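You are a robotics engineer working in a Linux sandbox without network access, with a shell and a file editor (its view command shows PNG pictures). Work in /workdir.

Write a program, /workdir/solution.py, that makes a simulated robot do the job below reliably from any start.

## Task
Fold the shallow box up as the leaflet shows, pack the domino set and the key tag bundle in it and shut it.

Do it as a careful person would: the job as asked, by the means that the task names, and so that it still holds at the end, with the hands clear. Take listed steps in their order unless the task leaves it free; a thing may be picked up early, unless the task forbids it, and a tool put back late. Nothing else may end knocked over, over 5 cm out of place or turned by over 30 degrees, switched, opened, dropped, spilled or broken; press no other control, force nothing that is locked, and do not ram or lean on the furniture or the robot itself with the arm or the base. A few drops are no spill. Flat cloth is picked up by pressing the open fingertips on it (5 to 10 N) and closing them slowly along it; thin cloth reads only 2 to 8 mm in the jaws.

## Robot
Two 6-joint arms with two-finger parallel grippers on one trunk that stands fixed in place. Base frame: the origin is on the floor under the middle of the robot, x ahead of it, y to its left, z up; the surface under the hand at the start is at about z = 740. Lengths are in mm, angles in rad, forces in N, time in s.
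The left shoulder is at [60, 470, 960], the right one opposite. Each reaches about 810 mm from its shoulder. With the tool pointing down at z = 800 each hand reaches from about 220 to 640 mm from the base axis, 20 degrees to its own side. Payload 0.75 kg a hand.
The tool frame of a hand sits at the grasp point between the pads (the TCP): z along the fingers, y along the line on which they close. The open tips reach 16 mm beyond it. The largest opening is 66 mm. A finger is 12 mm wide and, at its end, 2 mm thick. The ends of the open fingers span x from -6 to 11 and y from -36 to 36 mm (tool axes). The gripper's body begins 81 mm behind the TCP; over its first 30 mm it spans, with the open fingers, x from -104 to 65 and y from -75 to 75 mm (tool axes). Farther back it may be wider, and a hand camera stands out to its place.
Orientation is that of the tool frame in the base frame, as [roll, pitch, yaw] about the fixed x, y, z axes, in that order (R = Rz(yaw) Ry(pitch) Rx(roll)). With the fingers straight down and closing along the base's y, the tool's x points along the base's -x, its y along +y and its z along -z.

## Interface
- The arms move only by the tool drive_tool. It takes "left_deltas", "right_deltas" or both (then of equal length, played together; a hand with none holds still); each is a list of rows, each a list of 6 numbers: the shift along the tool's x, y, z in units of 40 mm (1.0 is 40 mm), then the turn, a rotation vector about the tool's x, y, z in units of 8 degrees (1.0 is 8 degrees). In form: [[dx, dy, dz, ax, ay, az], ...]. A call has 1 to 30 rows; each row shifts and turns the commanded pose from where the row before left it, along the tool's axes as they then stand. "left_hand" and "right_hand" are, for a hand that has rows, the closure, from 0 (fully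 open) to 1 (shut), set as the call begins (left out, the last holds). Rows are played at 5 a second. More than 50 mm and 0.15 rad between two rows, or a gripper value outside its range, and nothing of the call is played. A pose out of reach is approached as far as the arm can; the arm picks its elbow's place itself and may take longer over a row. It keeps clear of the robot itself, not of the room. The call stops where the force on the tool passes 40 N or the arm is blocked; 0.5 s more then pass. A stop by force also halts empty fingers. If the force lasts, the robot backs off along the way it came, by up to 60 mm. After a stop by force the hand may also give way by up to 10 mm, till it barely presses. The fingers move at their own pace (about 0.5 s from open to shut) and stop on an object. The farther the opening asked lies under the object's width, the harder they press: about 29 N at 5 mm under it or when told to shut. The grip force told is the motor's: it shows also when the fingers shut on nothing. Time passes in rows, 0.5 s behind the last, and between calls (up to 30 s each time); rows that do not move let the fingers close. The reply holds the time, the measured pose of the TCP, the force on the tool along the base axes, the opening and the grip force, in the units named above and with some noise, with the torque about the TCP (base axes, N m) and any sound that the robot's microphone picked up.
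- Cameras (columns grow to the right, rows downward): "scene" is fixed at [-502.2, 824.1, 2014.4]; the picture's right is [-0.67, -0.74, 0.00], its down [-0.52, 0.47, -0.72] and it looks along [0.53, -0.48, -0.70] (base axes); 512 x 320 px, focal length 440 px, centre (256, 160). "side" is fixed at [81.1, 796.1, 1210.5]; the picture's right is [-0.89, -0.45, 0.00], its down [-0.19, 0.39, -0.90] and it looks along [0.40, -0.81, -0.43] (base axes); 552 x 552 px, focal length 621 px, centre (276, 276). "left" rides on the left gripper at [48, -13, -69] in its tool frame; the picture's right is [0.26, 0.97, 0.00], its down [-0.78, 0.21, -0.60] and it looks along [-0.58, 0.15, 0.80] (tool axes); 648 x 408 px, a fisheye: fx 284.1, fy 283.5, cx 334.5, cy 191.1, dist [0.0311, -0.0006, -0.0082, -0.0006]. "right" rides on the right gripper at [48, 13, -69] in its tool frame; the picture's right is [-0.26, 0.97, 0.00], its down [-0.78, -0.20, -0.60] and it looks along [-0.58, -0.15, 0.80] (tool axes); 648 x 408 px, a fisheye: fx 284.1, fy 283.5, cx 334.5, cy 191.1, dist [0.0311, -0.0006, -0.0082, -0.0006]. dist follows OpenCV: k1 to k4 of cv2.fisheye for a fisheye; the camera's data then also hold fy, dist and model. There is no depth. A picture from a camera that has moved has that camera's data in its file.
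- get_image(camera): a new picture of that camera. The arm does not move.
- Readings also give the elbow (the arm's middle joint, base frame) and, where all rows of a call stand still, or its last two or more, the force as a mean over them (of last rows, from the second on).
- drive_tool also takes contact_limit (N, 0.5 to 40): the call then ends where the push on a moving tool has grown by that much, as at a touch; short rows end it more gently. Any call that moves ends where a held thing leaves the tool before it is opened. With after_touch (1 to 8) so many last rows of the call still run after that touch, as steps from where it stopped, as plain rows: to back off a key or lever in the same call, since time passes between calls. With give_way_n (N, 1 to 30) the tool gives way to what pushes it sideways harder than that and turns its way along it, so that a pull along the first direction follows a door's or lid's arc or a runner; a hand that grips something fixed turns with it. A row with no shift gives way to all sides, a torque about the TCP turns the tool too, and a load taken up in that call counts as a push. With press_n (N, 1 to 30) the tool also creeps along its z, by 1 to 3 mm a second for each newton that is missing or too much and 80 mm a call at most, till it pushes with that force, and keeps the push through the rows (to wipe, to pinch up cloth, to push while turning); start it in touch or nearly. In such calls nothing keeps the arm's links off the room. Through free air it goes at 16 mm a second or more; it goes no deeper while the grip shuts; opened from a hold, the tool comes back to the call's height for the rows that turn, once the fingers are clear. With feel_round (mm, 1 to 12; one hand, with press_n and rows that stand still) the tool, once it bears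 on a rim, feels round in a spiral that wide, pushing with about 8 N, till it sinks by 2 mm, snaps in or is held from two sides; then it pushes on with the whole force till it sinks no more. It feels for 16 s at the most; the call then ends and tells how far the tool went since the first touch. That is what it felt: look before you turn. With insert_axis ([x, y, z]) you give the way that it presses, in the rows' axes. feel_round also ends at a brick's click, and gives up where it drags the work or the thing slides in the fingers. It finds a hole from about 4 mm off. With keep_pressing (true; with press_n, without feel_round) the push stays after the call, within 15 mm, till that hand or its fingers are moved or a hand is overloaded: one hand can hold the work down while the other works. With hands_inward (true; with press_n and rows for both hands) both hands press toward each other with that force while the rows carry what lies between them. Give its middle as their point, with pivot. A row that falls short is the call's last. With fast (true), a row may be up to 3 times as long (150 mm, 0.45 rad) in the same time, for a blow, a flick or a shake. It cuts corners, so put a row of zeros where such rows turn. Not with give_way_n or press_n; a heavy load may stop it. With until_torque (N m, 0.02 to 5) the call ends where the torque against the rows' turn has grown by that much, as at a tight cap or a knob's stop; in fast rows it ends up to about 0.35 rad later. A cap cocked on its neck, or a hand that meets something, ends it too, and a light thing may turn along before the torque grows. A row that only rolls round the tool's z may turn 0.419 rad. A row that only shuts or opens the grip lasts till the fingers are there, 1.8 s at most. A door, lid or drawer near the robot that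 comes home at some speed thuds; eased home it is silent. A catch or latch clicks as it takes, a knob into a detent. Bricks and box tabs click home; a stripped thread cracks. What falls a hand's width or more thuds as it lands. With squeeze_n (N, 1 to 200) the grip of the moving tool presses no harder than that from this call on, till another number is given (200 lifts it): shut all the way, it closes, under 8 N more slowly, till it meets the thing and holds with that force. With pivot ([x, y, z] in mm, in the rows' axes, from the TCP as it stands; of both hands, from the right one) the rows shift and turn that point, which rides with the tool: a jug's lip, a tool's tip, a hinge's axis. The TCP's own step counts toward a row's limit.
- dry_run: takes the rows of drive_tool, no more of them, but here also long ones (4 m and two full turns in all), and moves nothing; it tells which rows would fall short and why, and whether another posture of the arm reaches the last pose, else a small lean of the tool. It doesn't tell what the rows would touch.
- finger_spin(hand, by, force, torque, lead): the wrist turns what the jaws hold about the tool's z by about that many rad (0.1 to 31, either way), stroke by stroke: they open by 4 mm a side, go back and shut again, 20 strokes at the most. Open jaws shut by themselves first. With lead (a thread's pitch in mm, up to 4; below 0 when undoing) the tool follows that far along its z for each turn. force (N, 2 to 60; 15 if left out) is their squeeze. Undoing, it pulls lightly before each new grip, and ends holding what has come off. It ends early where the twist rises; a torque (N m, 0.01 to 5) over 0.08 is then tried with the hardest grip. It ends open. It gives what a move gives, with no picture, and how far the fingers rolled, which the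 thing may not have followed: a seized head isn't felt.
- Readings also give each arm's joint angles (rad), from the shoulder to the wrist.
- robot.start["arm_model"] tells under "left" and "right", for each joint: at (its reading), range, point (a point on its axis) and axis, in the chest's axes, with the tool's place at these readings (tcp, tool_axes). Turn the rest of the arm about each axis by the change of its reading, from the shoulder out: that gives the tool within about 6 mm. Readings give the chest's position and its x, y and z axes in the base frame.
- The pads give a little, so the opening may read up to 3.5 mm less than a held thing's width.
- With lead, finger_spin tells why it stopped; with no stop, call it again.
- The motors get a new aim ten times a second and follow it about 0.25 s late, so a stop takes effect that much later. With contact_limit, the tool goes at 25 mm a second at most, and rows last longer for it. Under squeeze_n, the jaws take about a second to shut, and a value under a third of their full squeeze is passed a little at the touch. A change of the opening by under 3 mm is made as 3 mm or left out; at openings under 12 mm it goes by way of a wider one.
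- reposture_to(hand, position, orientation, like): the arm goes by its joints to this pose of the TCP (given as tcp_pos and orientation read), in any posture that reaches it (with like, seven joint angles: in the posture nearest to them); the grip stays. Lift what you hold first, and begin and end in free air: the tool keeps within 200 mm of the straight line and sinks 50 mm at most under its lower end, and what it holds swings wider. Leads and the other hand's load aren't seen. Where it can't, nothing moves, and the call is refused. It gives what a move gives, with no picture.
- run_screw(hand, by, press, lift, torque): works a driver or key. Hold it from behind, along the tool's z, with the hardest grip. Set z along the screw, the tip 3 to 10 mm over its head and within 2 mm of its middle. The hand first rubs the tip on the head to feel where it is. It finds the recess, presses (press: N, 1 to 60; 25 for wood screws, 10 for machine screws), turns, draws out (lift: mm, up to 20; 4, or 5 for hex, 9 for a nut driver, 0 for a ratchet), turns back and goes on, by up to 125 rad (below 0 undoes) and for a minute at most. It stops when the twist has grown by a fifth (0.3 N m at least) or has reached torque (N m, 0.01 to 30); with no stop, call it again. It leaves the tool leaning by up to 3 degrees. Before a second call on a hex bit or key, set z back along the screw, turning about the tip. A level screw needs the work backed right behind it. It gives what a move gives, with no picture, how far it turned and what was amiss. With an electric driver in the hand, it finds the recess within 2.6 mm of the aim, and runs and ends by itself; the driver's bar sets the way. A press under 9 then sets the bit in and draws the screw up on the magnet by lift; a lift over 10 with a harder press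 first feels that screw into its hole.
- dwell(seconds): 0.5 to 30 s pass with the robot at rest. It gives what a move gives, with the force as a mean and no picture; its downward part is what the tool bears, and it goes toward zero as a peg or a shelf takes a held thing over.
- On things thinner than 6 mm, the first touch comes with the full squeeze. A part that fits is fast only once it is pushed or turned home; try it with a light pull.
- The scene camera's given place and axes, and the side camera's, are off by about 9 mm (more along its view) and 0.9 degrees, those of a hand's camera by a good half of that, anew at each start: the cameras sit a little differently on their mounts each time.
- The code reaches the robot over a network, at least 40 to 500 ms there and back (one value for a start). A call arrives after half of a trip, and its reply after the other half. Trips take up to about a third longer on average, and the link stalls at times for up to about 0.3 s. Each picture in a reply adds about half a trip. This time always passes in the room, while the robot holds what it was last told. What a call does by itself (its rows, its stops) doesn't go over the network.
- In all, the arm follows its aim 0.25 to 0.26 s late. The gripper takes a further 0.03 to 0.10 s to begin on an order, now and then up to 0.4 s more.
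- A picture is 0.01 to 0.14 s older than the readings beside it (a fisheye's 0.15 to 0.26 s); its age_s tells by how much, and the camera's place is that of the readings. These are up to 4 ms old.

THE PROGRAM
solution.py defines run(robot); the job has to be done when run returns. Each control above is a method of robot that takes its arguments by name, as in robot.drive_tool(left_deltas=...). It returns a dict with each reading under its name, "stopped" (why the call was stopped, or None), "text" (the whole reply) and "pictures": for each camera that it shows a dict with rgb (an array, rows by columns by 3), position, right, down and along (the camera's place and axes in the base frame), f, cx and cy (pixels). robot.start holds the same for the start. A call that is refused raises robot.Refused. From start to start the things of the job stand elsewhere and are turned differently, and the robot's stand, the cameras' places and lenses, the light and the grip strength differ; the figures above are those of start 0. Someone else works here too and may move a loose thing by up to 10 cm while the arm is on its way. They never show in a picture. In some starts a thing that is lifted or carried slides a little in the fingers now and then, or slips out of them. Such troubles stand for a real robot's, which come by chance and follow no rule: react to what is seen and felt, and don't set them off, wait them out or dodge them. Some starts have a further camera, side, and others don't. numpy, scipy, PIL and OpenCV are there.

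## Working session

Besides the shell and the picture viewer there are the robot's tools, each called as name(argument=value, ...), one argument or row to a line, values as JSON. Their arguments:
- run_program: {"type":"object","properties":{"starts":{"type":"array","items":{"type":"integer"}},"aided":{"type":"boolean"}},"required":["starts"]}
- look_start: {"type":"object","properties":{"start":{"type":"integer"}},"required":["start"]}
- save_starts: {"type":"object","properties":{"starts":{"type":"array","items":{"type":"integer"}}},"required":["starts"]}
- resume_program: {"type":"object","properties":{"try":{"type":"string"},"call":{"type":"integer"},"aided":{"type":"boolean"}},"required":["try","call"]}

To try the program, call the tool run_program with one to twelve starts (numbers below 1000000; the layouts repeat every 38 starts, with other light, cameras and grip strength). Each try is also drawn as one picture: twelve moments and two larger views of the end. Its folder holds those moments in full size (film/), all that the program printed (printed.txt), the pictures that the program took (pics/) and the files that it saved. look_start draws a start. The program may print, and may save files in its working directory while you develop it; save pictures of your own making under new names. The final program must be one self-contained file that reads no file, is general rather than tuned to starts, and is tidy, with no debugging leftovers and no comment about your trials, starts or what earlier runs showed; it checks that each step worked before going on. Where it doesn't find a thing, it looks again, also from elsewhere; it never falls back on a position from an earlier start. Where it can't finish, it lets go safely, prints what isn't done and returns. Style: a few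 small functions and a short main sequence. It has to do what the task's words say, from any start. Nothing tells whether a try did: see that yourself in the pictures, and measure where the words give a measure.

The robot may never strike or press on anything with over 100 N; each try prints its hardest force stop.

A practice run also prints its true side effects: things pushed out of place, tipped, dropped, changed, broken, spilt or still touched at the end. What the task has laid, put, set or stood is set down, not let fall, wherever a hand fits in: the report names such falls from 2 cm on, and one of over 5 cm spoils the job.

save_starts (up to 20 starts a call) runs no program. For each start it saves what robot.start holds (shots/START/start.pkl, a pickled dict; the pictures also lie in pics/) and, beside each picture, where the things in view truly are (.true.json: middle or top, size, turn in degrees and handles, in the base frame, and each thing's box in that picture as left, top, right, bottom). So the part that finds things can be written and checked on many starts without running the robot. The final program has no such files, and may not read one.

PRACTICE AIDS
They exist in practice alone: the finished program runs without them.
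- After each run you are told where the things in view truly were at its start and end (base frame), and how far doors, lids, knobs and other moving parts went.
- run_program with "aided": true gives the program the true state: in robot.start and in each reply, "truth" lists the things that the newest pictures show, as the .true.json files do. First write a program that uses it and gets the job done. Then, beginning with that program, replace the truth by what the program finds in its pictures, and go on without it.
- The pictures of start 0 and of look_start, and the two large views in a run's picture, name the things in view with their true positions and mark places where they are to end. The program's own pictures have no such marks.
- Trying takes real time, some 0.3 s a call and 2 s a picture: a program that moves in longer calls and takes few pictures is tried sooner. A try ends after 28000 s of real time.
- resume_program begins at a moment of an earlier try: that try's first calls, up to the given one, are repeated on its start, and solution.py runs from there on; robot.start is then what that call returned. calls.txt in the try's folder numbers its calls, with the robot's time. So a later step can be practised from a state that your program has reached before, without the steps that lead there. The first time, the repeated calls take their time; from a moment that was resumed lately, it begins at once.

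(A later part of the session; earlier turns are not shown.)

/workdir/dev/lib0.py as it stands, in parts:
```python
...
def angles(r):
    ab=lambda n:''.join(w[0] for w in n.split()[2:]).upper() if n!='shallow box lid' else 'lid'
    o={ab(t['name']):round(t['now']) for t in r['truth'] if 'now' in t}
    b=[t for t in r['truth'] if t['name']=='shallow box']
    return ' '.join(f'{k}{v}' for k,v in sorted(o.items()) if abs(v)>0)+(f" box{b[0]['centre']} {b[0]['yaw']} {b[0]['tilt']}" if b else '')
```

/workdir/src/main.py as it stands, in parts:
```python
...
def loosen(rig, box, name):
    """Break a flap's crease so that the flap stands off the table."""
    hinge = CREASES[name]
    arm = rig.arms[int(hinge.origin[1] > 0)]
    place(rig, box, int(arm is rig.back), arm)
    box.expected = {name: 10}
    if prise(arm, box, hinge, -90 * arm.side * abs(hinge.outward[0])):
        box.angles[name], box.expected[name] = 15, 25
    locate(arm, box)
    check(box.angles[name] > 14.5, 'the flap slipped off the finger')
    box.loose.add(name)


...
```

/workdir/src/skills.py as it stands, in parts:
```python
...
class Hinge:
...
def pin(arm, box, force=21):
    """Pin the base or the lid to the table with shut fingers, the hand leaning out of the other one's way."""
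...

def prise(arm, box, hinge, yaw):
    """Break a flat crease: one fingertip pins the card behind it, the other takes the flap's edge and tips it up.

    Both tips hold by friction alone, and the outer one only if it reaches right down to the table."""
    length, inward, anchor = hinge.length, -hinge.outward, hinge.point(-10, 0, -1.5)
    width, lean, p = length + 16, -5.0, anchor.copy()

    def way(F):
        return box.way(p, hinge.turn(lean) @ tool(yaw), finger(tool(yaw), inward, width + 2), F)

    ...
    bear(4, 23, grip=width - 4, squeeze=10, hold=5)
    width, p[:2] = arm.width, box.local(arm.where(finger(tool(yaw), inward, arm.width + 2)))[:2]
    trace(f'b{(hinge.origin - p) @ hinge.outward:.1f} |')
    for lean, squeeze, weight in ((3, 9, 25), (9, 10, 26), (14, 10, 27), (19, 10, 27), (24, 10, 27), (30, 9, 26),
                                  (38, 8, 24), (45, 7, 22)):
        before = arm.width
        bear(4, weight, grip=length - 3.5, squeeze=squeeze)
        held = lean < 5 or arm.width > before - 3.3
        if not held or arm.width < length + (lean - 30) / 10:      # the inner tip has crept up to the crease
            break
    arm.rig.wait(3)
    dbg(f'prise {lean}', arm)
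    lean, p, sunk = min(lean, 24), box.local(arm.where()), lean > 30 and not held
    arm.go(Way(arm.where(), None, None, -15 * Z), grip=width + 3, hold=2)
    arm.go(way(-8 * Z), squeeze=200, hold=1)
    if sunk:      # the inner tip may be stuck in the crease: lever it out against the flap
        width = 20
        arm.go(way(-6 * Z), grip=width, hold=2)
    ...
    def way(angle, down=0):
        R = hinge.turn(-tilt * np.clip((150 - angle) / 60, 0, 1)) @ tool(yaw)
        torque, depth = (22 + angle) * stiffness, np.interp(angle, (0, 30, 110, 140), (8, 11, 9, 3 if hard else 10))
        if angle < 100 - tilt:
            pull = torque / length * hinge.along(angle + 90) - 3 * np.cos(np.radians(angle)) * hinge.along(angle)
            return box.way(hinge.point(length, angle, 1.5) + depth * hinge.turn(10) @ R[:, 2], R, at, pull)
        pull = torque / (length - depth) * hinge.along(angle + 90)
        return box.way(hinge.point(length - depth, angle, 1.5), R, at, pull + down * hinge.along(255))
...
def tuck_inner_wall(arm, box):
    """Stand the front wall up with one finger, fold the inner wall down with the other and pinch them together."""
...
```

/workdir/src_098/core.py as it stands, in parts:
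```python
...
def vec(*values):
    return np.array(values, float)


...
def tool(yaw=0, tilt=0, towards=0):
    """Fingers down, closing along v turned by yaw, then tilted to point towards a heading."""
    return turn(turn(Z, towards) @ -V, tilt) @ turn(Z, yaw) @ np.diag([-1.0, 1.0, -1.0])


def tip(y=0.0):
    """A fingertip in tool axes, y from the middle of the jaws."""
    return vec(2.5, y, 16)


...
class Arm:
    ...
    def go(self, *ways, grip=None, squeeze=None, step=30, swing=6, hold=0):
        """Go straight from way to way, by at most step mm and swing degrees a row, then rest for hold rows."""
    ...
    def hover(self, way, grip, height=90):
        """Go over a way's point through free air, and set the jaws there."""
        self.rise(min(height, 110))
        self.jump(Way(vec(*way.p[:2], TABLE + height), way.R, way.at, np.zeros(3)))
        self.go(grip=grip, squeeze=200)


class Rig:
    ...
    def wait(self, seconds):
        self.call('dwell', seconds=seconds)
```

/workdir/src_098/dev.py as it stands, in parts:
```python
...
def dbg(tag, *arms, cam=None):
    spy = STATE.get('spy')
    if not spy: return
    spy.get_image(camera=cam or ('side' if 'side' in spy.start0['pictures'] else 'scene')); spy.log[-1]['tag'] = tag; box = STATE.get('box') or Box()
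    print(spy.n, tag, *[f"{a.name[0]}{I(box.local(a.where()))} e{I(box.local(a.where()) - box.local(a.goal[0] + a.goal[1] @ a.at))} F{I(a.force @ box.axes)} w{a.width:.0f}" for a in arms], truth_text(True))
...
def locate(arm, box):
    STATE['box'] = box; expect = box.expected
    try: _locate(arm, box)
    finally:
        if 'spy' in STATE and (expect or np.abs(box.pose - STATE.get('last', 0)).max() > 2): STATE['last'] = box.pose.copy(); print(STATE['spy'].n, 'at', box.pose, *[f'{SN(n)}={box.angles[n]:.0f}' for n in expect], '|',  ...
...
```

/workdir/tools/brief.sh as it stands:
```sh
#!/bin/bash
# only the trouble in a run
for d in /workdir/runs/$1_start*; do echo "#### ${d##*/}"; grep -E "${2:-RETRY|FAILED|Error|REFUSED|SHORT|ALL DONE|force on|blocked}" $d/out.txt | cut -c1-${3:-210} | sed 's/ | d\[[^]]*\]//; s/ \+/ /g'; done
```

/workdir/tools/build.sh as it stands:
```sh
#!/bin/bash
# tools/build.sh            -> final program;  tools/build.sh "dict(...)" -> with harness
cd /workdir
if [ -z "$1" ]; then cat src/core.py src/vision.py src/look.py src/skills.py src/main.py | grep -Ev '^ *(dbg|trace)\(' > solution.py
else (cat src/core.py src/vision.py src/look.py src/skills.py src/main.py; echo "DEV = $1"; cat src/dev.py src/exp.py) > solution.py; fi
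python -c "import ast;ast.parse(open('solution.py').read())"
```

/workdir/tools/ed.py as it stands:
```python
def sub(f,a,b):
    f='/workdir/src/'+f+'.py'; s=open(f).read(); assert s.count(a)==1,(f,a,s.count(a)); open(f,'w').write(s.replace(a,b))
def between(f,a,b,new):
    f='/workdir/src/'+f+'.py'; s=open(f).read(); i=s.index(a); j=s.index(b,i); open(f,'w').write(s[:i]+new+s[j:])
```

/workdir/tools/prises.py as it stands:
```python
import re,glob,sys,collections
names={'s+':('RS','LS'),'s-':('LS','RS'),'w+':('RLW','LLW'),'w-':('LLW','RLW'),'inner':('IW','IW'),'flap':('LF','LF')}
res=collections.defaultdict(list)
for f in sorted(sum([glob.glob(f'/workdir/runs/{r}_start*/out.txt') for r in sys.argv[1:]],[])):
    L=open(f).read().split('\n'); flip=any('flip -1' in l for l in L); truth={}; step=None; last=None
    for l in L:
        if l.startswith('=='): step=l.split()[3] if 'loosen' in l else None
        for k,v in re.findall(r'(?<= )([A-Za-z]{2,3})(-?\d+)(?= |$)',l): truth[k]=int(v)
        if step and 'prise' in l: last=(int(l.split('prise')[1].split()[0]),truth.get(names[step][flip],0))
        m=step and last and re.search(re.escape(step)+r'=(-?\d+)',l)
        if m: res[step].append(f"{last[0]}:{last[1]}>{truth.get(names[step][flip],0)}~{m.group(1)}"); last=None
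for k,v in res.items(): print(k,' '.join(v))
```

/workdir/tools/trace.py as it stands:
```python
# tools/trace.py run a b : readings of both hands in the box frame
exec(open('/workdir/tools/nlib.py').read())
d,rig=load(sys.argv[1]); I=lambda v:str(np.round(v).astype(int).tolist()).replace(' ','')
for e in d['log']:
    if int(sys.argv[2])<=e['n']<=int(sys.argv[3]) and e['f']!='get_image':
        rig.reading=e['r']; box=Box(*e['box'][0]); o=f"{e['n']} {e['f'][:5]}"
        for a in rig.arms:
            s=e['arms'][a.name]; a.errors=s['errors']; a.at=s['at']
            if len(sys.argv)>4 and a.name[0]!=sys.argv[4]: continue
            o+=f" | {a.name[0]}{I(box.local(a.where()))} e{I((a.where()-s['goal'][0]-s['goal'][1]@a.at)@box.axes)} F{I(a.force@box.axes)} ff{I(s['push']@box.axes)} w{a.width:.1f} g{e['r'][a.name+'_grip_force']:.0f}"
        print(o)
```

run_program(
  starts=[26,27,28,30],
  aided=true,
)

```text
start 26: the program ran to its end; ended at 2048 s after 1511 calls; force stops 0; side effects: none; picture: runs/100_start26/film.png
truly, at the start (base frame, mm): shallow box middle [453.0, -17.0, 741.0], turned -10.0 degrees; domino set middle [444.0, -399.0, 753.0], turned 100.0 degrees; shallow box inside top [453.0, -16.0, 743.0], turned -10.0 degrees; key tag bundle middle [577.0, 327.0, 752.0], turned -4.0 degrees; shallow box left back ear middle [370.0, 104.0, 741.0], turned to 0.0 degrees (shut 90.0, open 0.0); shallow box left lid wing middle [398.0, 206.0, 741.0], turned to 0.0 degrees (shut 90.0, open 0.0); shallow box left side middle [352.0, 0.0, 741.0], turned to -0.0 degrees (shut 90.0, open 0.0); shallow box back wall middle [470.0, 88.0, 741.0], turned to -0.0 degrees (shut 90.0, open 0.0); shallow box lid middle [487.0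, 188.0, 741.0], turned to 0.0 degrees (shut 90.0, open 0.0); shallow box left front ear middle [334.0, -106.0, 741.0], turned to -0.0 degrees (shut 90.0, open 0.0); shallow box wall top middle [430.0, -151.0, 741.0], turned to -0.0 degrees (shut 90.0, open 0.0); shallow box front wall middle [435.0, -123.0, 741.0], turned to -0.0 degrees (shut 90.0, open 0.0); shallow box inner wall middle [425.0, -178.0, 741.0], turned to 0.0 degrees (shut 90.0, open 0.0); shallow box lid flap middle [504.0, 283.0, 741.0], turned to 0.0 degrees (shut 90.0, open 0.0); shallow box right back ear middle [570.0, 70.0, 741.0], turned to 0.0 degrees (shut 90.0, open 0.0); shallow box right lid wing middle [578.0, 176.0, 741.0], turned to 0.0 degrees (shut 90.0, open 0.0)
truly, at the end (base frame, mm): shallow box middle [413.0, -23.0, 741.0], turned 0.0 degrees; domino set middle [412.0, -47.0, 756.0], turned -179.0 degrees; shallow box inside top [413.0, -22.0, 743.0], turned 0.0 degrees; key tag bundle middle [411.0, 24.0, 755.0], turned 1.0 degrees; shallow box wall top middle [414.0, -102.0, 792.0], turned to 84.2 degrees (shut 90.0, open 0.0); shallow box front wall middle [414.0, -105.0, 767.0], turned to 89.5 degrees (shut 90.0, open 0.0); shallow box inner wall middle [414.0, -98.0, 767.0], turned to 94.9 degrees (shut 90.0, open 0.0); shallow box lid flap middle [414.0, -93.0, 767.0], turned to 86.1 degrees (shut 90.0, open 0.0); shallow box right front ear middle [461.0, -101.0, 766.0], turned to 89.6 degrees (shut 90.0, open 0.0); shallow box left back ear middle [365.0, 54.0, 766.0], turned to 92.1 degrees (shut 90.0, open 0.0); shallow box back wall middle [413.0, 59.0, 767.0], turned to 87.7 degrees (shut 90.0, open 0.0); shallow box right back ear middle [461.0, 55.0, 766.0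], turned to 91.2 degrees (shut 90.0, open 0.0); shallow box left side middle [337.0, -24.0, 767.0], turned to 91.5 degrees (shut 90.0, open 0.0); shallow box left lid wing middle [344.0, -19.0, 770.0], turned to 98.3 degrees (shut 90.0, open 0.0)
truly, parts that move: shallow box left back ear turns from 90 (shut) to 0 (open) degrees: 0 at the start, -77.3 to 172 on the way, 92.1 at the end; shallow box left lid wing turns from 90 (shut) to 0 (open) degrees: 0 at the start, 0 to 165 on the way, 98.3 at the end; shallow box left side turns from 90 (shut) to 0 (open) degrees: -0 at the start, -0 to 160.5 on the way, 91.5 at the end; shallow box back wall turns from 90 (shut) to 0 (open) degrees: -0 at the start, -0.1 to 90.8 on the way, 87.7 at the end; shallow box lid turns from 90 (shut) to 0 (open) degrees: 0 at the start, -0.5 to 93.7 on the way, 93.7 at the end; shallow box left front ear turns from 90 (shut) to 0 (open) degrees: -0 at the start, -77.3 to 148 on the way, 89.6 at the end; shallow box wall top turns from 90 (shut) to 0 (open) degrees: -0 at the start, -0.7 to 89.5 on the way, 84.2 at the end; shallow box front wall turns from 90 (shut) to 0 (open) degrees: -0 at the start, -0.1 to 90.5 on the way, 89.5 at the end
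1510 at [413.7 -23.7 0.4] back=89 lid=90 | d[1.5 1.1 0.1] lid94
ALL DONE
real 3118

start 27: the program ran to its end; ended at 1512 s after 898 calls; force stops 0; side effects: none; picture: runs/100_start27/film.png
truly, at the start (base frame, mm): shallow box middle [467.0, -60.0, 741.0], turned 20.0 degrees; domino set middle [580.0, -374.0, 753.0], turned 11.0 degrees; shallow box inside top [467.0, -59.0, 743.0], turned 20.0 degrees; key tag bundle middle [419.0, 309.0, 752.0], turned 116.0 degrees; shallow box left side middle [372.0, -96.0, 741.0], turned to -0.0 degrees (shut 90.0, open 0.0); shallow box left front ear middle [409.0, -196.0, 741.0], turned to -0.0 degrees (shut 90.0, open 0.0); shallow box left lid wing middle [308.0, 106.0, 741.0], turned to 0.0 degrees (shut 90.0, open 0.0); shallow box left back ear middle [335.0, 4.0, 741.0], turned to 0.0 degrees (shut 90.0, open 0.0); shallow box lid middle [395.0, 135.0, 741.0], turned to 0.0 degrees (shut 90.0, open 0.0); shallow box front wall middle [504.0, -161.0, 741.0], turned to -0.0 degrees (shut 90.0, open 0.0); shallow box lid flap middle [361.0, 226.0, 741.0], turned to 0.0 degrees (shut 90.0, open 0.0); shallow box wall top middle [514.0, -187.0, 741.0], turned to -0.0 degrees (shut 90.0, open 0.0); shallow box inner wall middle [524.0, -213.0, 741.0], turned to 0.0 degrees (shut 90.0, open 0.0); shallow box back wall middle [430.0, 40.0, 741.0], turned to -0.0 degrees (shut 90.0, open 0.0); shallow box right lid wing middle [479.0, 170.0, 741.0], turned to 0.0 degrees (shut 90.0, open 0.0); shallow box right side middle [563.0, -25.0, 741.0], turned to -0.0 degrees (shut 90.0, open 0.0)
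truly, at the end (base frame, mm): shallow box middle [407.0, -22.0, 741.0], turned -2.0 degrees; domino set middle [405.0, -47.0, 756.0], turned -1.0 degrees; shallow box inside top [407.0, -21.0, 743.0], turned -2.0 degrees; key tag bundle middle [408.0, 10.0, 755.0], turned 180.0 degrees; shallow box wall top middle [405.0, -101.0, 792.0], turned to 87.2 degrees (shut 90.0, open 0.0); shallow box front wall middle [405.0, -104.0, 767.0], turned to 89.4 degrees (shut 90.0, open 0.0); shallow box inner wall middle [405.0, -97.0, 767.0], turned to 92.0 degrees (shut 90.0, open 0.0); shallow box lid flap middle [405.0, -93.0, 767.0], turned to 86.4 degrees (shut 90.0, open 0.0); shallow box left back ear middle [361.0, 56.0, 767.0], turned to 91.4 degrees (shut 90.0, open 0.0); shallow box back wall middle [409.0, 60.0, 767.0], turned to 87.9 degrees (shut 90.0, open 0.0)
truly, parts that move: shallow box left side turns from 90 (shut) to 0 (open) degrees: -0 at the start, -0.4 to 160.1 on the way, 89.7 at the end; shallow box left front ear turns from 90 (shut) to 0 (open) degrees: -0 at the start, -76.3 to 149.1 on the way, 89.6 at the end; shallow box left lid wing turns from 90 (shut) to 0 (open) degrees: 0 at the start, 0 to 165 on the way, 98.3 at the end; shallow box left back ear turns from 90 (shut) to 0 (open) degrees: 0 at the start, -76.2 to 172 on the way, 91.4 at the end; shallow box lid turns from 90 (shut) to 0 (open) degrees: 0 at the start, -0.5 to 93.4 on the way, 93.4 at the end; shallow box front wall turns from 90 (shut) to 0 (open) degrees: -0 at the start, -0.1 to 90.6 on the way, 89.4 at the end; shallow box lid flap turns from 90 (shut) to 0 (open) degrees: 0 at the start, 0 to 112.2 on the way, 86.4 at the end; shallow box wall top turns from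 90 (shut) to 0 (open) degrees: -0 at the start, -0 to 97.9 on the way, 87.2 at the end
897 at [404 -21.5 -1.1] back=88 lid=90 | d[-1.4 -1.6 0] LF86
ALL DONE
real 2363

start 28: the program ran to its end; ended at 1574 s after 1020 calls; force stops 1, the hardest at 40 N; side effects: none; picture: runs/100_start28/film.png
truly, at the start (base frame, mm): shallow box middle [482.0, -73.0, 741.0], turned 1.0 degrees; domino set middle [368.0, -402.0, 753.0], turned 163.0 degrees; shallow box inside top [482.0, -71.0, 743.0], turned 1.0 degrees; key tag bundle middle [571.0, 428.0, 752.0], turned -7.0 degrees; shallow box left lid wing middle [388.0, 137.0, 741.0], turned to 0.0 degrees (shut 90.0, open 0.0); shallow box left back ear middle [379.0, 32.0, 741.0], turned to 0.0 degrees (shut 90.0, open 0.0); shallow box left front ear middle [381.0, -182.0, 741.0], turned to -0.0 degrees (shut 90.0, open 0.0); shallow box lid middle [479.0, 135.0, 741.0], turned to 0.0 degrees (shut 90.0, open 0.0); shallow box back wall middle [480.0, 34.0, 741.0], turned to -0.0 degrees (shut 90.0, open 0.0); shallow box inner wall middle [484.0, -236.0, 741.0], turned to 0.0 degrees (shut 90.0, open 0.0); shallow box wall top middle [483.0, -208.0, 741.0], turned to -0.0 degrees (shut 90.0, open 0.0); shallow box front wall middle [483.0, -180.0, 741.0], turned to -0.0 degrees (shut 90.0, open 0.0); shallow box left side middle [380.0, -74.0, 741.0], turned to -0.0 degrees (shut 90.0, open 0.0); shallow box lid flap middle [478.0, 232.0, 741.0], turned to 0.0 degrees (shut 90.0, open 0.0); shallow box right lid wing middle [570.0, 140.0, 741.0], turned to 0.0 degrees (shut 90.0, open 0.0); shallow box right back ear middle [582.0, 35.0, 741.0], turned to 0.0 degrees (shut 90.0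, open 0.0)
truly, at the end (base frame, mm): shallow box middle [409.0, -15.0, 741.0], turned -2.0 degrees; domino set middle [408.0, -39.0, 756.0], turned 178.0 degrees; shallow box inside top [409.0, -14.0, 743.0], turned -2.0 degrees; key tag bundle middle [408.0, 17.0, 755.0], turned -1.0 degrees; shallow box wall top middle [406.0, -94.0, 792.0], turned to 86.7 degrees (shut 90.0, open 0.0); shallow box front wall middle [406.0, -97.0, 767.0], turned to 89.4 degrees (shut 90.0, open 0.0); shallow box inner wall middle [406.0, -90.0, 767.0], turned to 92.4 degrees (shut 90.0, open 0.0); shallow box lid flap middle [406.0, -86.0, 765.0], turned to 85.4 degrees (shut 90.0, open 0.0); shallow box left back ear middle [363.0, 64.0, 766.0], turned to 91.3 degrees (shut 90.0, open 0.0); shallow box right front ear middle [453.0, -96.0, 767.0], turned to 89.6 degrees (shut 90.0, open 0.0); shallow box back wall middle [412.0, 67.0, 767.0], turned to 87.7 degrees (shut 90.0, open 0.0); shallow box right back ear middle [460.0, 60.0, 767.0], turned to 91.2 degrees (shut 90.0, open 0.0)
truly, parts that move: shallow box left lid wing turns from 90 (shut) to 0 (open) degrees: 0 at the start, 0 to 159.8 on the way, 95.3 at the end; shallow box left back ear turns from 90 (shut) to 0 (open) degrees: 0 at the start, -77.6 to 172 on the way, 91.3 at the end; shallow box left front ear turns from 90 (shut) to 0 (open) degrees: -0 at the start, -77.6 to 148.1 on the way, 89.6 at the end; shallow box lid turns from 90 (shut) to 0 (open) degrees: 0 at the start, -0.4 to 94.4 on the way, 94.4 at the end; shallow box back wall turns from 90 (shut) to 0 (open) degrees: -0 at the start, -0.1 to 90.9 on the way, 87.7 at the end; shallow box inner wall turns from 90 (shut) to 0 (open) degrees: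 0 at the start, -0.4 to 109.9 on the way, 92.4 at the end; shallow box wall top turns from 90 (shut) to 0 (open) degrees: -0 at the start, -0 to 97.5 on the way, 86.7 at the end; shallow box front wall turns from 90 (shut) to 0 (open) degrees: -0 at the start, -0.1 to 90.6 on the way, 89.4 at the end
1019 at [415.5 -10.4 -1.5] back=88 lid=90 | d[-2.4 -2.5 -0] 
ALL DONE
real 2454

start 30: the program ran to its end; ended at 1287 s after 987 calls; force stops 0; side effects: none; picture: runs/100_start30/film.png
truly, at the start (base frame, mm): shallow box middle [379.0, 109.0, 741.0], turned 14.0 degrees; domino set middle [459.0, -354.0, 753.0], turned -67.0 degrees; shallow box inside top [379.0, 111.0, 743.0], turned 14.0 degrees; key tag bundle middle [595.0, 472.0, 752.0], turned 115.0 degrees; shallow box left front ear middle [307.0, -20.0, 741.0], turned to -0.0 degrees (shut 90.0, open 0.0); shallow box inner wall middle [419.0, -49.0, 741.0], turned to -0.0 degrees (shut 90.0, open 0.0); shallow box wall top middle [413.0, -22.0, 741.0], turned to -0.0 degrees (shut 90.0, open 0.0); shallow box front wall middle [405.0, 6.0, 741.0], turned to -0.0 degrees (shut 90.0, open 0.0); shallow box left side middle [281.0, 84.0, 741.0], turned to -0.0 degrees (shut 90.0, open 0.0); shallow box right front ear middle [504.0, 30.0, 741.0], turned to -0.0 degrees (shut 90.0, open 0.0); shallow box right lid wing middle [415.0, 337.0, 741.0], turned to 0.0 degrees (shut 90.0, open 0.0); shallow box right back ear middle [451.0, 237.0, 741.0], turned to 0.0 degrees (shut 90.0, open 0.0); shallow box lid middle [328.0, 311.0, 741.0], turned to -0.0 degrees (shut 90.0, open 0.0); shallow box back wall middle [353.0, 213.0, 741.0], turned to -0.0 degrees (shut 90.0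, open 0.0); shallow box right side middle [478.0, 134.0, 741.0], turned to -0.0 degrees (shut 90.0, open 0.0); shallow box lid flap middle [304.0, 405.0, 741.0], turned to 0.0 degrees (shut 90.0, open 0.0)
truly, at the end (base frame, mm): shallow box middle [414.0, -11.0, 741.0], turned 0.0 degrees; domino set middle [417.0, -36.0, 756.0], turned 1.0 degrees; shallow box inside top [414.0, -9.0, 743.0], turned 0.0 degrees; key tag bundle middle [413.0, 23.0, 755.0], turned -179.0 degrees; shallow box wall top middle [415.0, -90.0, 792.0], turned to 87.7 degrees (shut 90.0, open 0.0); shallow box front wall middle [415.0, -93.0, 767.0], turned to 89.4 degrees (shut 90.0, open 0.0); shallow box inner wall middle [415.0, -86.0, 767.0], turned to 91.5 degrees (shut 90.0, open 0.0); shallow box lid flap middle [415.0, -81.0, 766.0], turned to 85.6 degrees (shut 90.0, open 0.0); shallow box left back ear middle [366.0, 66.0, 767.0], turned to 92.0 degrees (shut 90.0, open 0.0); shallow box back wall middle [414.0, 72.0, 767.0], turned to 87.9 degrees (shut 90.0, open 0.0); shallow box right back ear middle [463.0, 66.0, 767.0], turned to 92.0 degrees (shut 90.0, open 0.0)
truly, parts that move: shallow box left front ear turns from 90 (shut) to 0 (open) degrees: -0 at the start, -75.4 to 149.1 on the way, 89.6 at the end; shallow box inner wall turns from 90 (shut) to 0 (open) degrees: -0 at the start, -0.3 to 110 on the way, 91.5 at the end; shallow box wall top turns from 90 (shut) to 0 (open) degrees: -0 at the start, -0 to 97.4 on the way, 87.7 at the end; shallow box front wall turns from 90 (shut) to 0 (open) degrees: -0 at the start, -0.1 to 90.6 on the way, 89.4 at the end; shallow box left side turns from 90 (shut) to 0 (open) degrees: -0 at the start, -0 to 159.9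 on the way, 89.9 at the end; shallow box right front ear turns from 90 (shut) to 0 (open) degrees: -0 at the start, -78.5 to 147.8 on the way, 89.6 at the end; shallow box right lid wing turns from 90 (shut) to 0 (open) degrees: 0 at the start, 0 to 160.7 on the way, 96 at the end; shallow box right back ear turns from 90 (shut) to 0 (open) degrees: 0 at the start, -78.5 to 172 on the way, 92 at the end
986 at [417.8 -15 -0.4] back=90 lid=89 | d[-2.2 -0.2 -0.3] LF86 lid94
ALL DONE
real 2102
```

```bash
cd /workdir; tools/brief.sh 100 "RETRY|FAILED|Error|REFUSED|SHORT|ALL DONE|force on|blocked|rolled|thud" 90; python tools/prises.py 100; grep -hE "at .*w[+-]=[89]" runs/100*/out.txt | grep -oE "[RL]LW[0-9]+" | tr '\n' ' '
```

```text
#### 100_start26
263 RETRY the flap slipped off the finger r[-69,-52,136] e[-2,-1,-4] F[1,1,-1] w66 l[-137,
327 RETRY the flap slipped off the finger r[-69,-52,144] e[-1,0,4] F[-1,-1,0] w66 l[-122,4
428 RETRY the flap slipped off the finger r[-61,-53,137] e[0,1,-3] F[2,2,-1] w66 l[-107,49
573 rolled r[-7,-66,36] e[-7,0,-9] F[-1,-1,1] w26 
579 RETRY the front wall is not rolled over r[-60,-49,136] e[0,1,-4] F[0,1,-1] w66 l[3,62,
612 rolled r[-9,-60,41] e[-9,6,-5] F[-2,-1,4] w26 IW65 WT70
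662 RETRY the tabs are not in their slots r[-59,-52,136] e[1,0,-4] F[1,2,-1] w66 l[0,63,5]
718 RETRY the tabs are not in their slots r[-60,-51,136] e[1,-1,-4] F[1,1,-1] w66 l[2,64,5
773 RETRY the tabs are not in their slots r[-59,-52,136] e[1,0,-4] F[0,1,-1] w66 l[0,64,5]
828 RETRY the tabs are not in their slots r[-60,-52,137] e[2,-1,-3] F[3,1,-1] w66 l[0,63,6
959 RETRY the flap slipped off the finger r[-59,-54,142] e[0,1,2] F[0,1,0] w66 l[-61,235,1
1000 RETRY the flap slipped off the finger r[-115,-322,250] e[0,0,0] F[0,-1,0] w66 l[-61,2
1076 RETRY the flap slipped off the finger r[-108,-321,251] e[0,0,1] F[0,0,0] w66 l[-59,23
1344 RETRY the key tag bundle has slipped out of the hand r[-98,-386,249] e[0,0,-1] F[0,0,
1402 RETRY something lies under the key tag bundle r[-100,-386,250] e[0,0,0] F[0,0,1] w66 
ALL DONE
#### 100_start27
416 rolled r[-5,-63,42] e[-5,3,-3] F[-1,0,6] w26 FW88 IW39 WT96
ALL DONE
#### 100_start28
266 RETRY the flap slipped off the finger r[-77,-49,143] e[-1,0,3] F[-1,0,-1] w66 l[-88,50
478 rolled r[-8,-60,41] e[-8,7,-4] F[-2,1,4] w26 FW88 IW44 WT92
510 STOP in row 2 (right hand): the force on the tool passed its limit 
511 RETRY stopped in row 2 (right hand): the force on the tool passed its limit at 40 N (t
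650 RETRY the flap slipped off the finger r[-101,-327,251] e[0,0,1] F[0,0,0] w0 l[-61,234,
ALL DONE
#### 100_start30
245 RETRY the flap slipped off the finger r[-51,-51,136] e[1,1,-4] F[2,3,0] w66 l[-120,502
508 rolled r[-7,-61,41] e[-7,5,-5] F[-2,0,4] w26 FW87 IW44 WT88
ALL DONE
s+ 45:51>25~25 45:50>25~24 38:42>19~20 45:49>17~14 24:47>22~19
s- 9:0>0~0 38:13>9~5 45:61>32~33 45:59>31~26 45:19>14~5 19:39>19~17 38:41>19~25
inner 30:30>12~13 45:61>32~31 45:44>21~18 45:44>20~17 45:45>21~20
w+ 45:56>29~30 45:55>29~28 45:50>25~26 45:52>26~27
w- 14:0>0~8 19:5>5~9 45:55>29~30 45:61>33~21 30:10>10~10 30:44>21~24 38:41>19~23
flap 30:9>9~9 45:59>31~30 45:51>26~27 45:50>25~27 45:50>25~21
RLW94 LLW99 RLW97 LLW99 RLW97 LLW96 RLW96 LLW95 
```

```bash
cd /workdir; sed -n '/== 4 /,/== 5/p;/== 9 /,/== 11/p' runs/100_start26/out.txt | cut -c1-190 | sed 's/ | d\[[^]]*\]//'; sed -n '/== 10 /,/== 11/p' runs/100_start28/out.txt | cut -c1-120; python tools/trace.py 100_start28 500 511 r | cut -c1-120
```

```text
== 4 loosen inner 389
-25 -28 -30 -31 35 7.5/21 7.9/26 27 -7 -31 4.7/21 b2.4 | 0.5/18 0.2/20 0.1/20 -0.1/22 -0.3/22 -0.5/23 419 prise 30 r[-5,-132,2] e[-2,4,-1] F[4,-6,24] w47  IW30 WT2
427 at [414.6 -94.9 -0.3] inner=13 IW12 WT0
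428 RETRY the flap slipped off the finger r[-61,-53,137] e[0,1,-3] F[2,2,-1] w66 l[-107,494,251] e[0,0,0] F[0,0,0] w0  
-24 -27 -29 3 7 36 5.7/21 6.9/20 24 27 -25 4.1/21 b6.6 | 3.3/19 2.9/21 2.6/21 2.3/23 1.9/24 1.9/25 0.8/24 -0.5/24 464 prise 45 r[-4,-129,2] e[-2,3,-1] F[6,-6,24] w46  IW61 WT5
472 at [415.5 -92.7 -1.3] inner=31 IW32 WT1
== 5 raise_flap s+ 472
== 9 roll_front 555
566 wall up r[-6,-54,85] e[-6,7,1] F[-1,-1,0] w26  FW11 WT-1
573 rolled r[-7,-66,36] e[-7,0,-9] F[-1,-1,1] w26  
578 at [413.8 -88.5 -1.3] front=11 top=-0 inner=32 
579 RETRY the front wall is not rolled over r[-60,-49,136] e[0,1,-4] F[0,1,-1] w66 l[3,62,5] e[-2,4,-1] F[-1,0,24] w0  
605 wall up r[-3,-57,85] e[-3,4,1] F[-2,-3,1] w26  FW84 IW51 RFE89 WT8
612 rolled r[-9,-60,41] e[-9,6,-5] F[-2,-1,4] w26  IW65 WT70
617 at [414.8 -90.1 -1.5] front=50 top=60 inner=18 FW51 IW37 RFE87 WT40
== 10 lock_front 617
630 STOP in row 3 (right hand): the held thing left the tool; the comma
635 STOP in row 2 (right hand): the held thing left the tool; the comma
638 deep r[-4,-80,5] e[-4,3,-4] F[1,3,-4] w17  FW89 IW96 LFE90 RFE90 WT75
640 pinched r[-4,-75,5] e[-4,3,-4] F[3,6,0] w8  IW110 WT70
648 tucked  
655 pressed r[2,-75,53] e[2,1,2] F[1,0,26] w0  FW51 IW70 LFE88 RFE88 WT52
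661 at [414.8 -87.2 -1] front=49 top=69 inner=42 IW64 WT50
662 RETRY the tabs are not in their slots r[-59,-52,136] e[1,0,-4] F[1,2,-1] w66 l[0,63,5] e[-1,2,0] F[0,-1,26] w0  
694 deep r[-2,-81,8] e[-2,3,-1] F[3,3,1] w18  FW89 IW99 LFE90 RFE90 WT71
696 pinched r[-1,-76,8] e[-1,2,-1] F[3,4,0] w9  IW110
704 tucked  IW108
711 pressed r[1,-77,52] e[1,-1,2] F[1,0,24] w0  FW51 IW69 LFE88 RFE88 WT53
717 at [415.6 -86.2 -0.5] front=50 top=66 inner=49 IW65 WT50
718 RETRY the tabs are not in their slots r[-60,-51,136] e[1,-1,-4] F[1,1,-1] w66 l[2,64,5] e[-1,4,-1] F[0,-1,25] w0  
749 deep r[-3,-79,9] e[-3,4,0] F[2,3,-2] w17  FW89 IW100 LFE90 RFE90 WT71
751 pinched r[-3,-74,8] e[-3,4,-1] F[3,4,0] w8  IW110
759 tucked  IW108
766 pressed r[0,-76,52] e[0,0,2] F[2,1,24] w0  FW51 IW69 LFE88 RFE88 WT53
772 at [415.9 -82.8 -0.3] front=51 top=62 inner=53 IW65 WT50
773 RETRY the tabs are not in their slots r[-59,-52,136] e[1,0,-4] F[0,1,-1] w66 l[0,64,5] e[-2,4,-1] F[1,-2,24] w0  
804 deep r[-3,-79,8] e[-3,4,-1] F[1,2,-1] w18  FW89 IW101 LFE90 RFE90 WT72
806 pinched r[-3,-75,8] e[-3,4,-1] F[2,5,0] w8  IW110 WT70
814 tucked  
821 pressed r[0,-77,52] e[0,0,2] F[0,-2,26] w0  FW51 IW69 LFE88 RFE88 WT53
827 at [417 -81 0.1] front=52 top=63 inner=51 IW65 WT50
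828 RETRY the tabs are not in their slots r[-60,-52,137] e[2,-1,-3] F[3,1,-1] w66 l[0,63,6] e[0,3,0] F[-1,-1,24] w0  
860 deep r[-2,-79,10] e[-2,4,1] F[2,3,-2] w18  FW89 IW100 LFE90 RFE90 WT70
862 pinched r[-2,-74,10] e[-2,4,1] F[2,5,0] w8  IW111
870 tucked  IW106 WT73
874 heard: click, click
877 pressed r[1,-75,53] e[1,2,3] F[1,1,23] w0  IW91 WT88
883 at [416.6 -78.7 0.5] front=93 top=86 inner=90 
== 11 loosen w+ 883
== 10 lock_front 483
496 STOP in row 3 (right hand): the held thing left the tool; the comma
500 STOP in row 2 (right hand): the held thing left the tool; the comma
503 STOP in row 2 (right hand): the held thing left the tool; the comma
506 deep r[-1,-84,8] e[-1,-1,-1] F[1,0,-1] w17  FW90 IW109 LFE90 RFE90 WT70
508 pinched r[-2,-78,7] e[-2,1,-2] F[1,3,0] w8  
510 STOP in row 2 (right hand): the force on the tool passed its limit 
510 heard: click, click
511 RETRY stopped in row 2 (right hand): the force on the tool passed its limit at 40 N (the readings are from after the
521 at [420.8 -98.4 -1.1] front=92 top=86 inner=90 | d[-1.1 -3.5 0.4] 
532 tucked  
539 pressed r[2,-75,55] e[2,2,5] F[-1,-1,33] w0  IW90 WT89
545 at [422.2 -98.6 -1.1] front=93 top=86 inner=90 | d[0.3 -3.7 0.4] 
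== 11 loosen w+ 545
500 drive | r[-3,-83,7] e[-3,1,-2] F[-1,-1,2] ff[0,1,-1] w23.8 g3
501 drive | r[-2,-84,7] e[-2,0,-2] F[0,0,-4] ff[0,1,-1] w23.5 g3
502 drive | r[-3,-83,7] e[-3,0,-2] F[1,1,-4] ff[0,1,-1] w23.5 g3
503 drive | r[-3,-85,8] e[-3,-2,-1] F[0,0,0] ff[0,1,-1] w16.7 g0
504 drive | r[-3,-85,8] e[-3,-2,-1] F[1,0,0] ff[0,1,-1] w16.7 g0
505 drive | r[-1,-84,8] e[-1,-1,-1] F[1,0,-1] ff[0,1,-1] w16.7 g0
507 drive | r[-2,-78,7] e[-2,1,-2] F[1,3,0] ff[0,0,0] w8.2 g33
509 drive | r[-1,-77,7] e[1,0,1] F[0,0,14] ff[0,0,-6] w8.5 g13
510 drive | r[-3,-79,4] e[-2,-1,-2] F[-2,-1,5] ff[0,0,-6] w18.4 g0
```

```bash
cd /workdir; python - <<'EOF'
exec(open('tools/ed.py').read())
sub('skills', "def prise(arm, box, hinge, yaw):", "def prise(arm, box, hinge, yaw, most):")
sub('skills', '''        if not held or arm.width < length + (lean - 30) / 10:      # the inner tip has crept up to the crease
            break''', '''        at_crease = arm.width < length + (lean - 36) / 10
        if not held or at_crease or lean >= most:
            break''')
sub('main', "-90 * arm.side * abs(hinge.outward[0])):", "-90 * arm.side * abs(hinge.outward[0]), 43 - 1.3 * box.angles[name]):")
EOF
cat > src/exp.py <<'EOF'

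def experiment(rig, box):
    arm = rig.front
    locate(rig.front, box)
    pin(rig.back, box)
    tuck_inner_wall(arm, box)
    dbg('tucked', arm)
    p = vec(0, -76.5, 53)
    arm.hover(box.way(p, tool(90), tip()), grip=0); dbg('hover', arm)
    rig.wait(5); dbg('waited', arm)
    arm.go(box.way(p + 8 * Z)); dbg('above', arm)
    for z in (5, 3, 1.5, 0):
        arm.go(box.way(p + z * Z), hold=1); dbg(f'z{z}', arm)
    for force in (6, 13, 20):
        arm.go(box.way(p - force / 8 * Z, F=-force * Z), hold=2); dbg(f'f{force}', arm)
EOF
tools/build.sh "dict(resume=('100_start26',617), exp=1)"
```

```text
(no output)
```

```bash
cd /workdir; ls; cat src/exp.py; wc -l src/*.py
```

```text
dev
pics
runs
shots
solution.py
src
src_061
src_066
src_068
src_070
src_077
src_082
src_086
src_098
start0
tools
v

def experiment(rig, box):
    arm = rig.front
    locate(rig.front, box)
    pin(rig.back, box)
    tuck_inner_wall(arm, box)
    dbg('tucked', arm)
    p = vec(0, -76.5, 53)
    arm.hover(box.way(p, tool(90), tip()), grip=0); dbg('hover', arm)
    rig.wait(5); dbg('waited', arm)
    arm.go(box.way(p + 8 * Z)); dbg('above', arm)
    for z in (5, 3, 1.5, 0):
        arm.go(box.way(p + z * Z), hold=1); dbg(f'z{z}', arm)
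    for force in (6, 13, 20):
        arm.go(box.way(p - force / 8 * Z, F=-force * Z), hold=2); dbg(f'f{force}', arm)
  321 src/core.py
   91 src/dev.py
   15 src/exp.py
  132 src/look.py
  288 src/main.py
  350 src/skills.py
  272 src/vision.py
 1469 total
```

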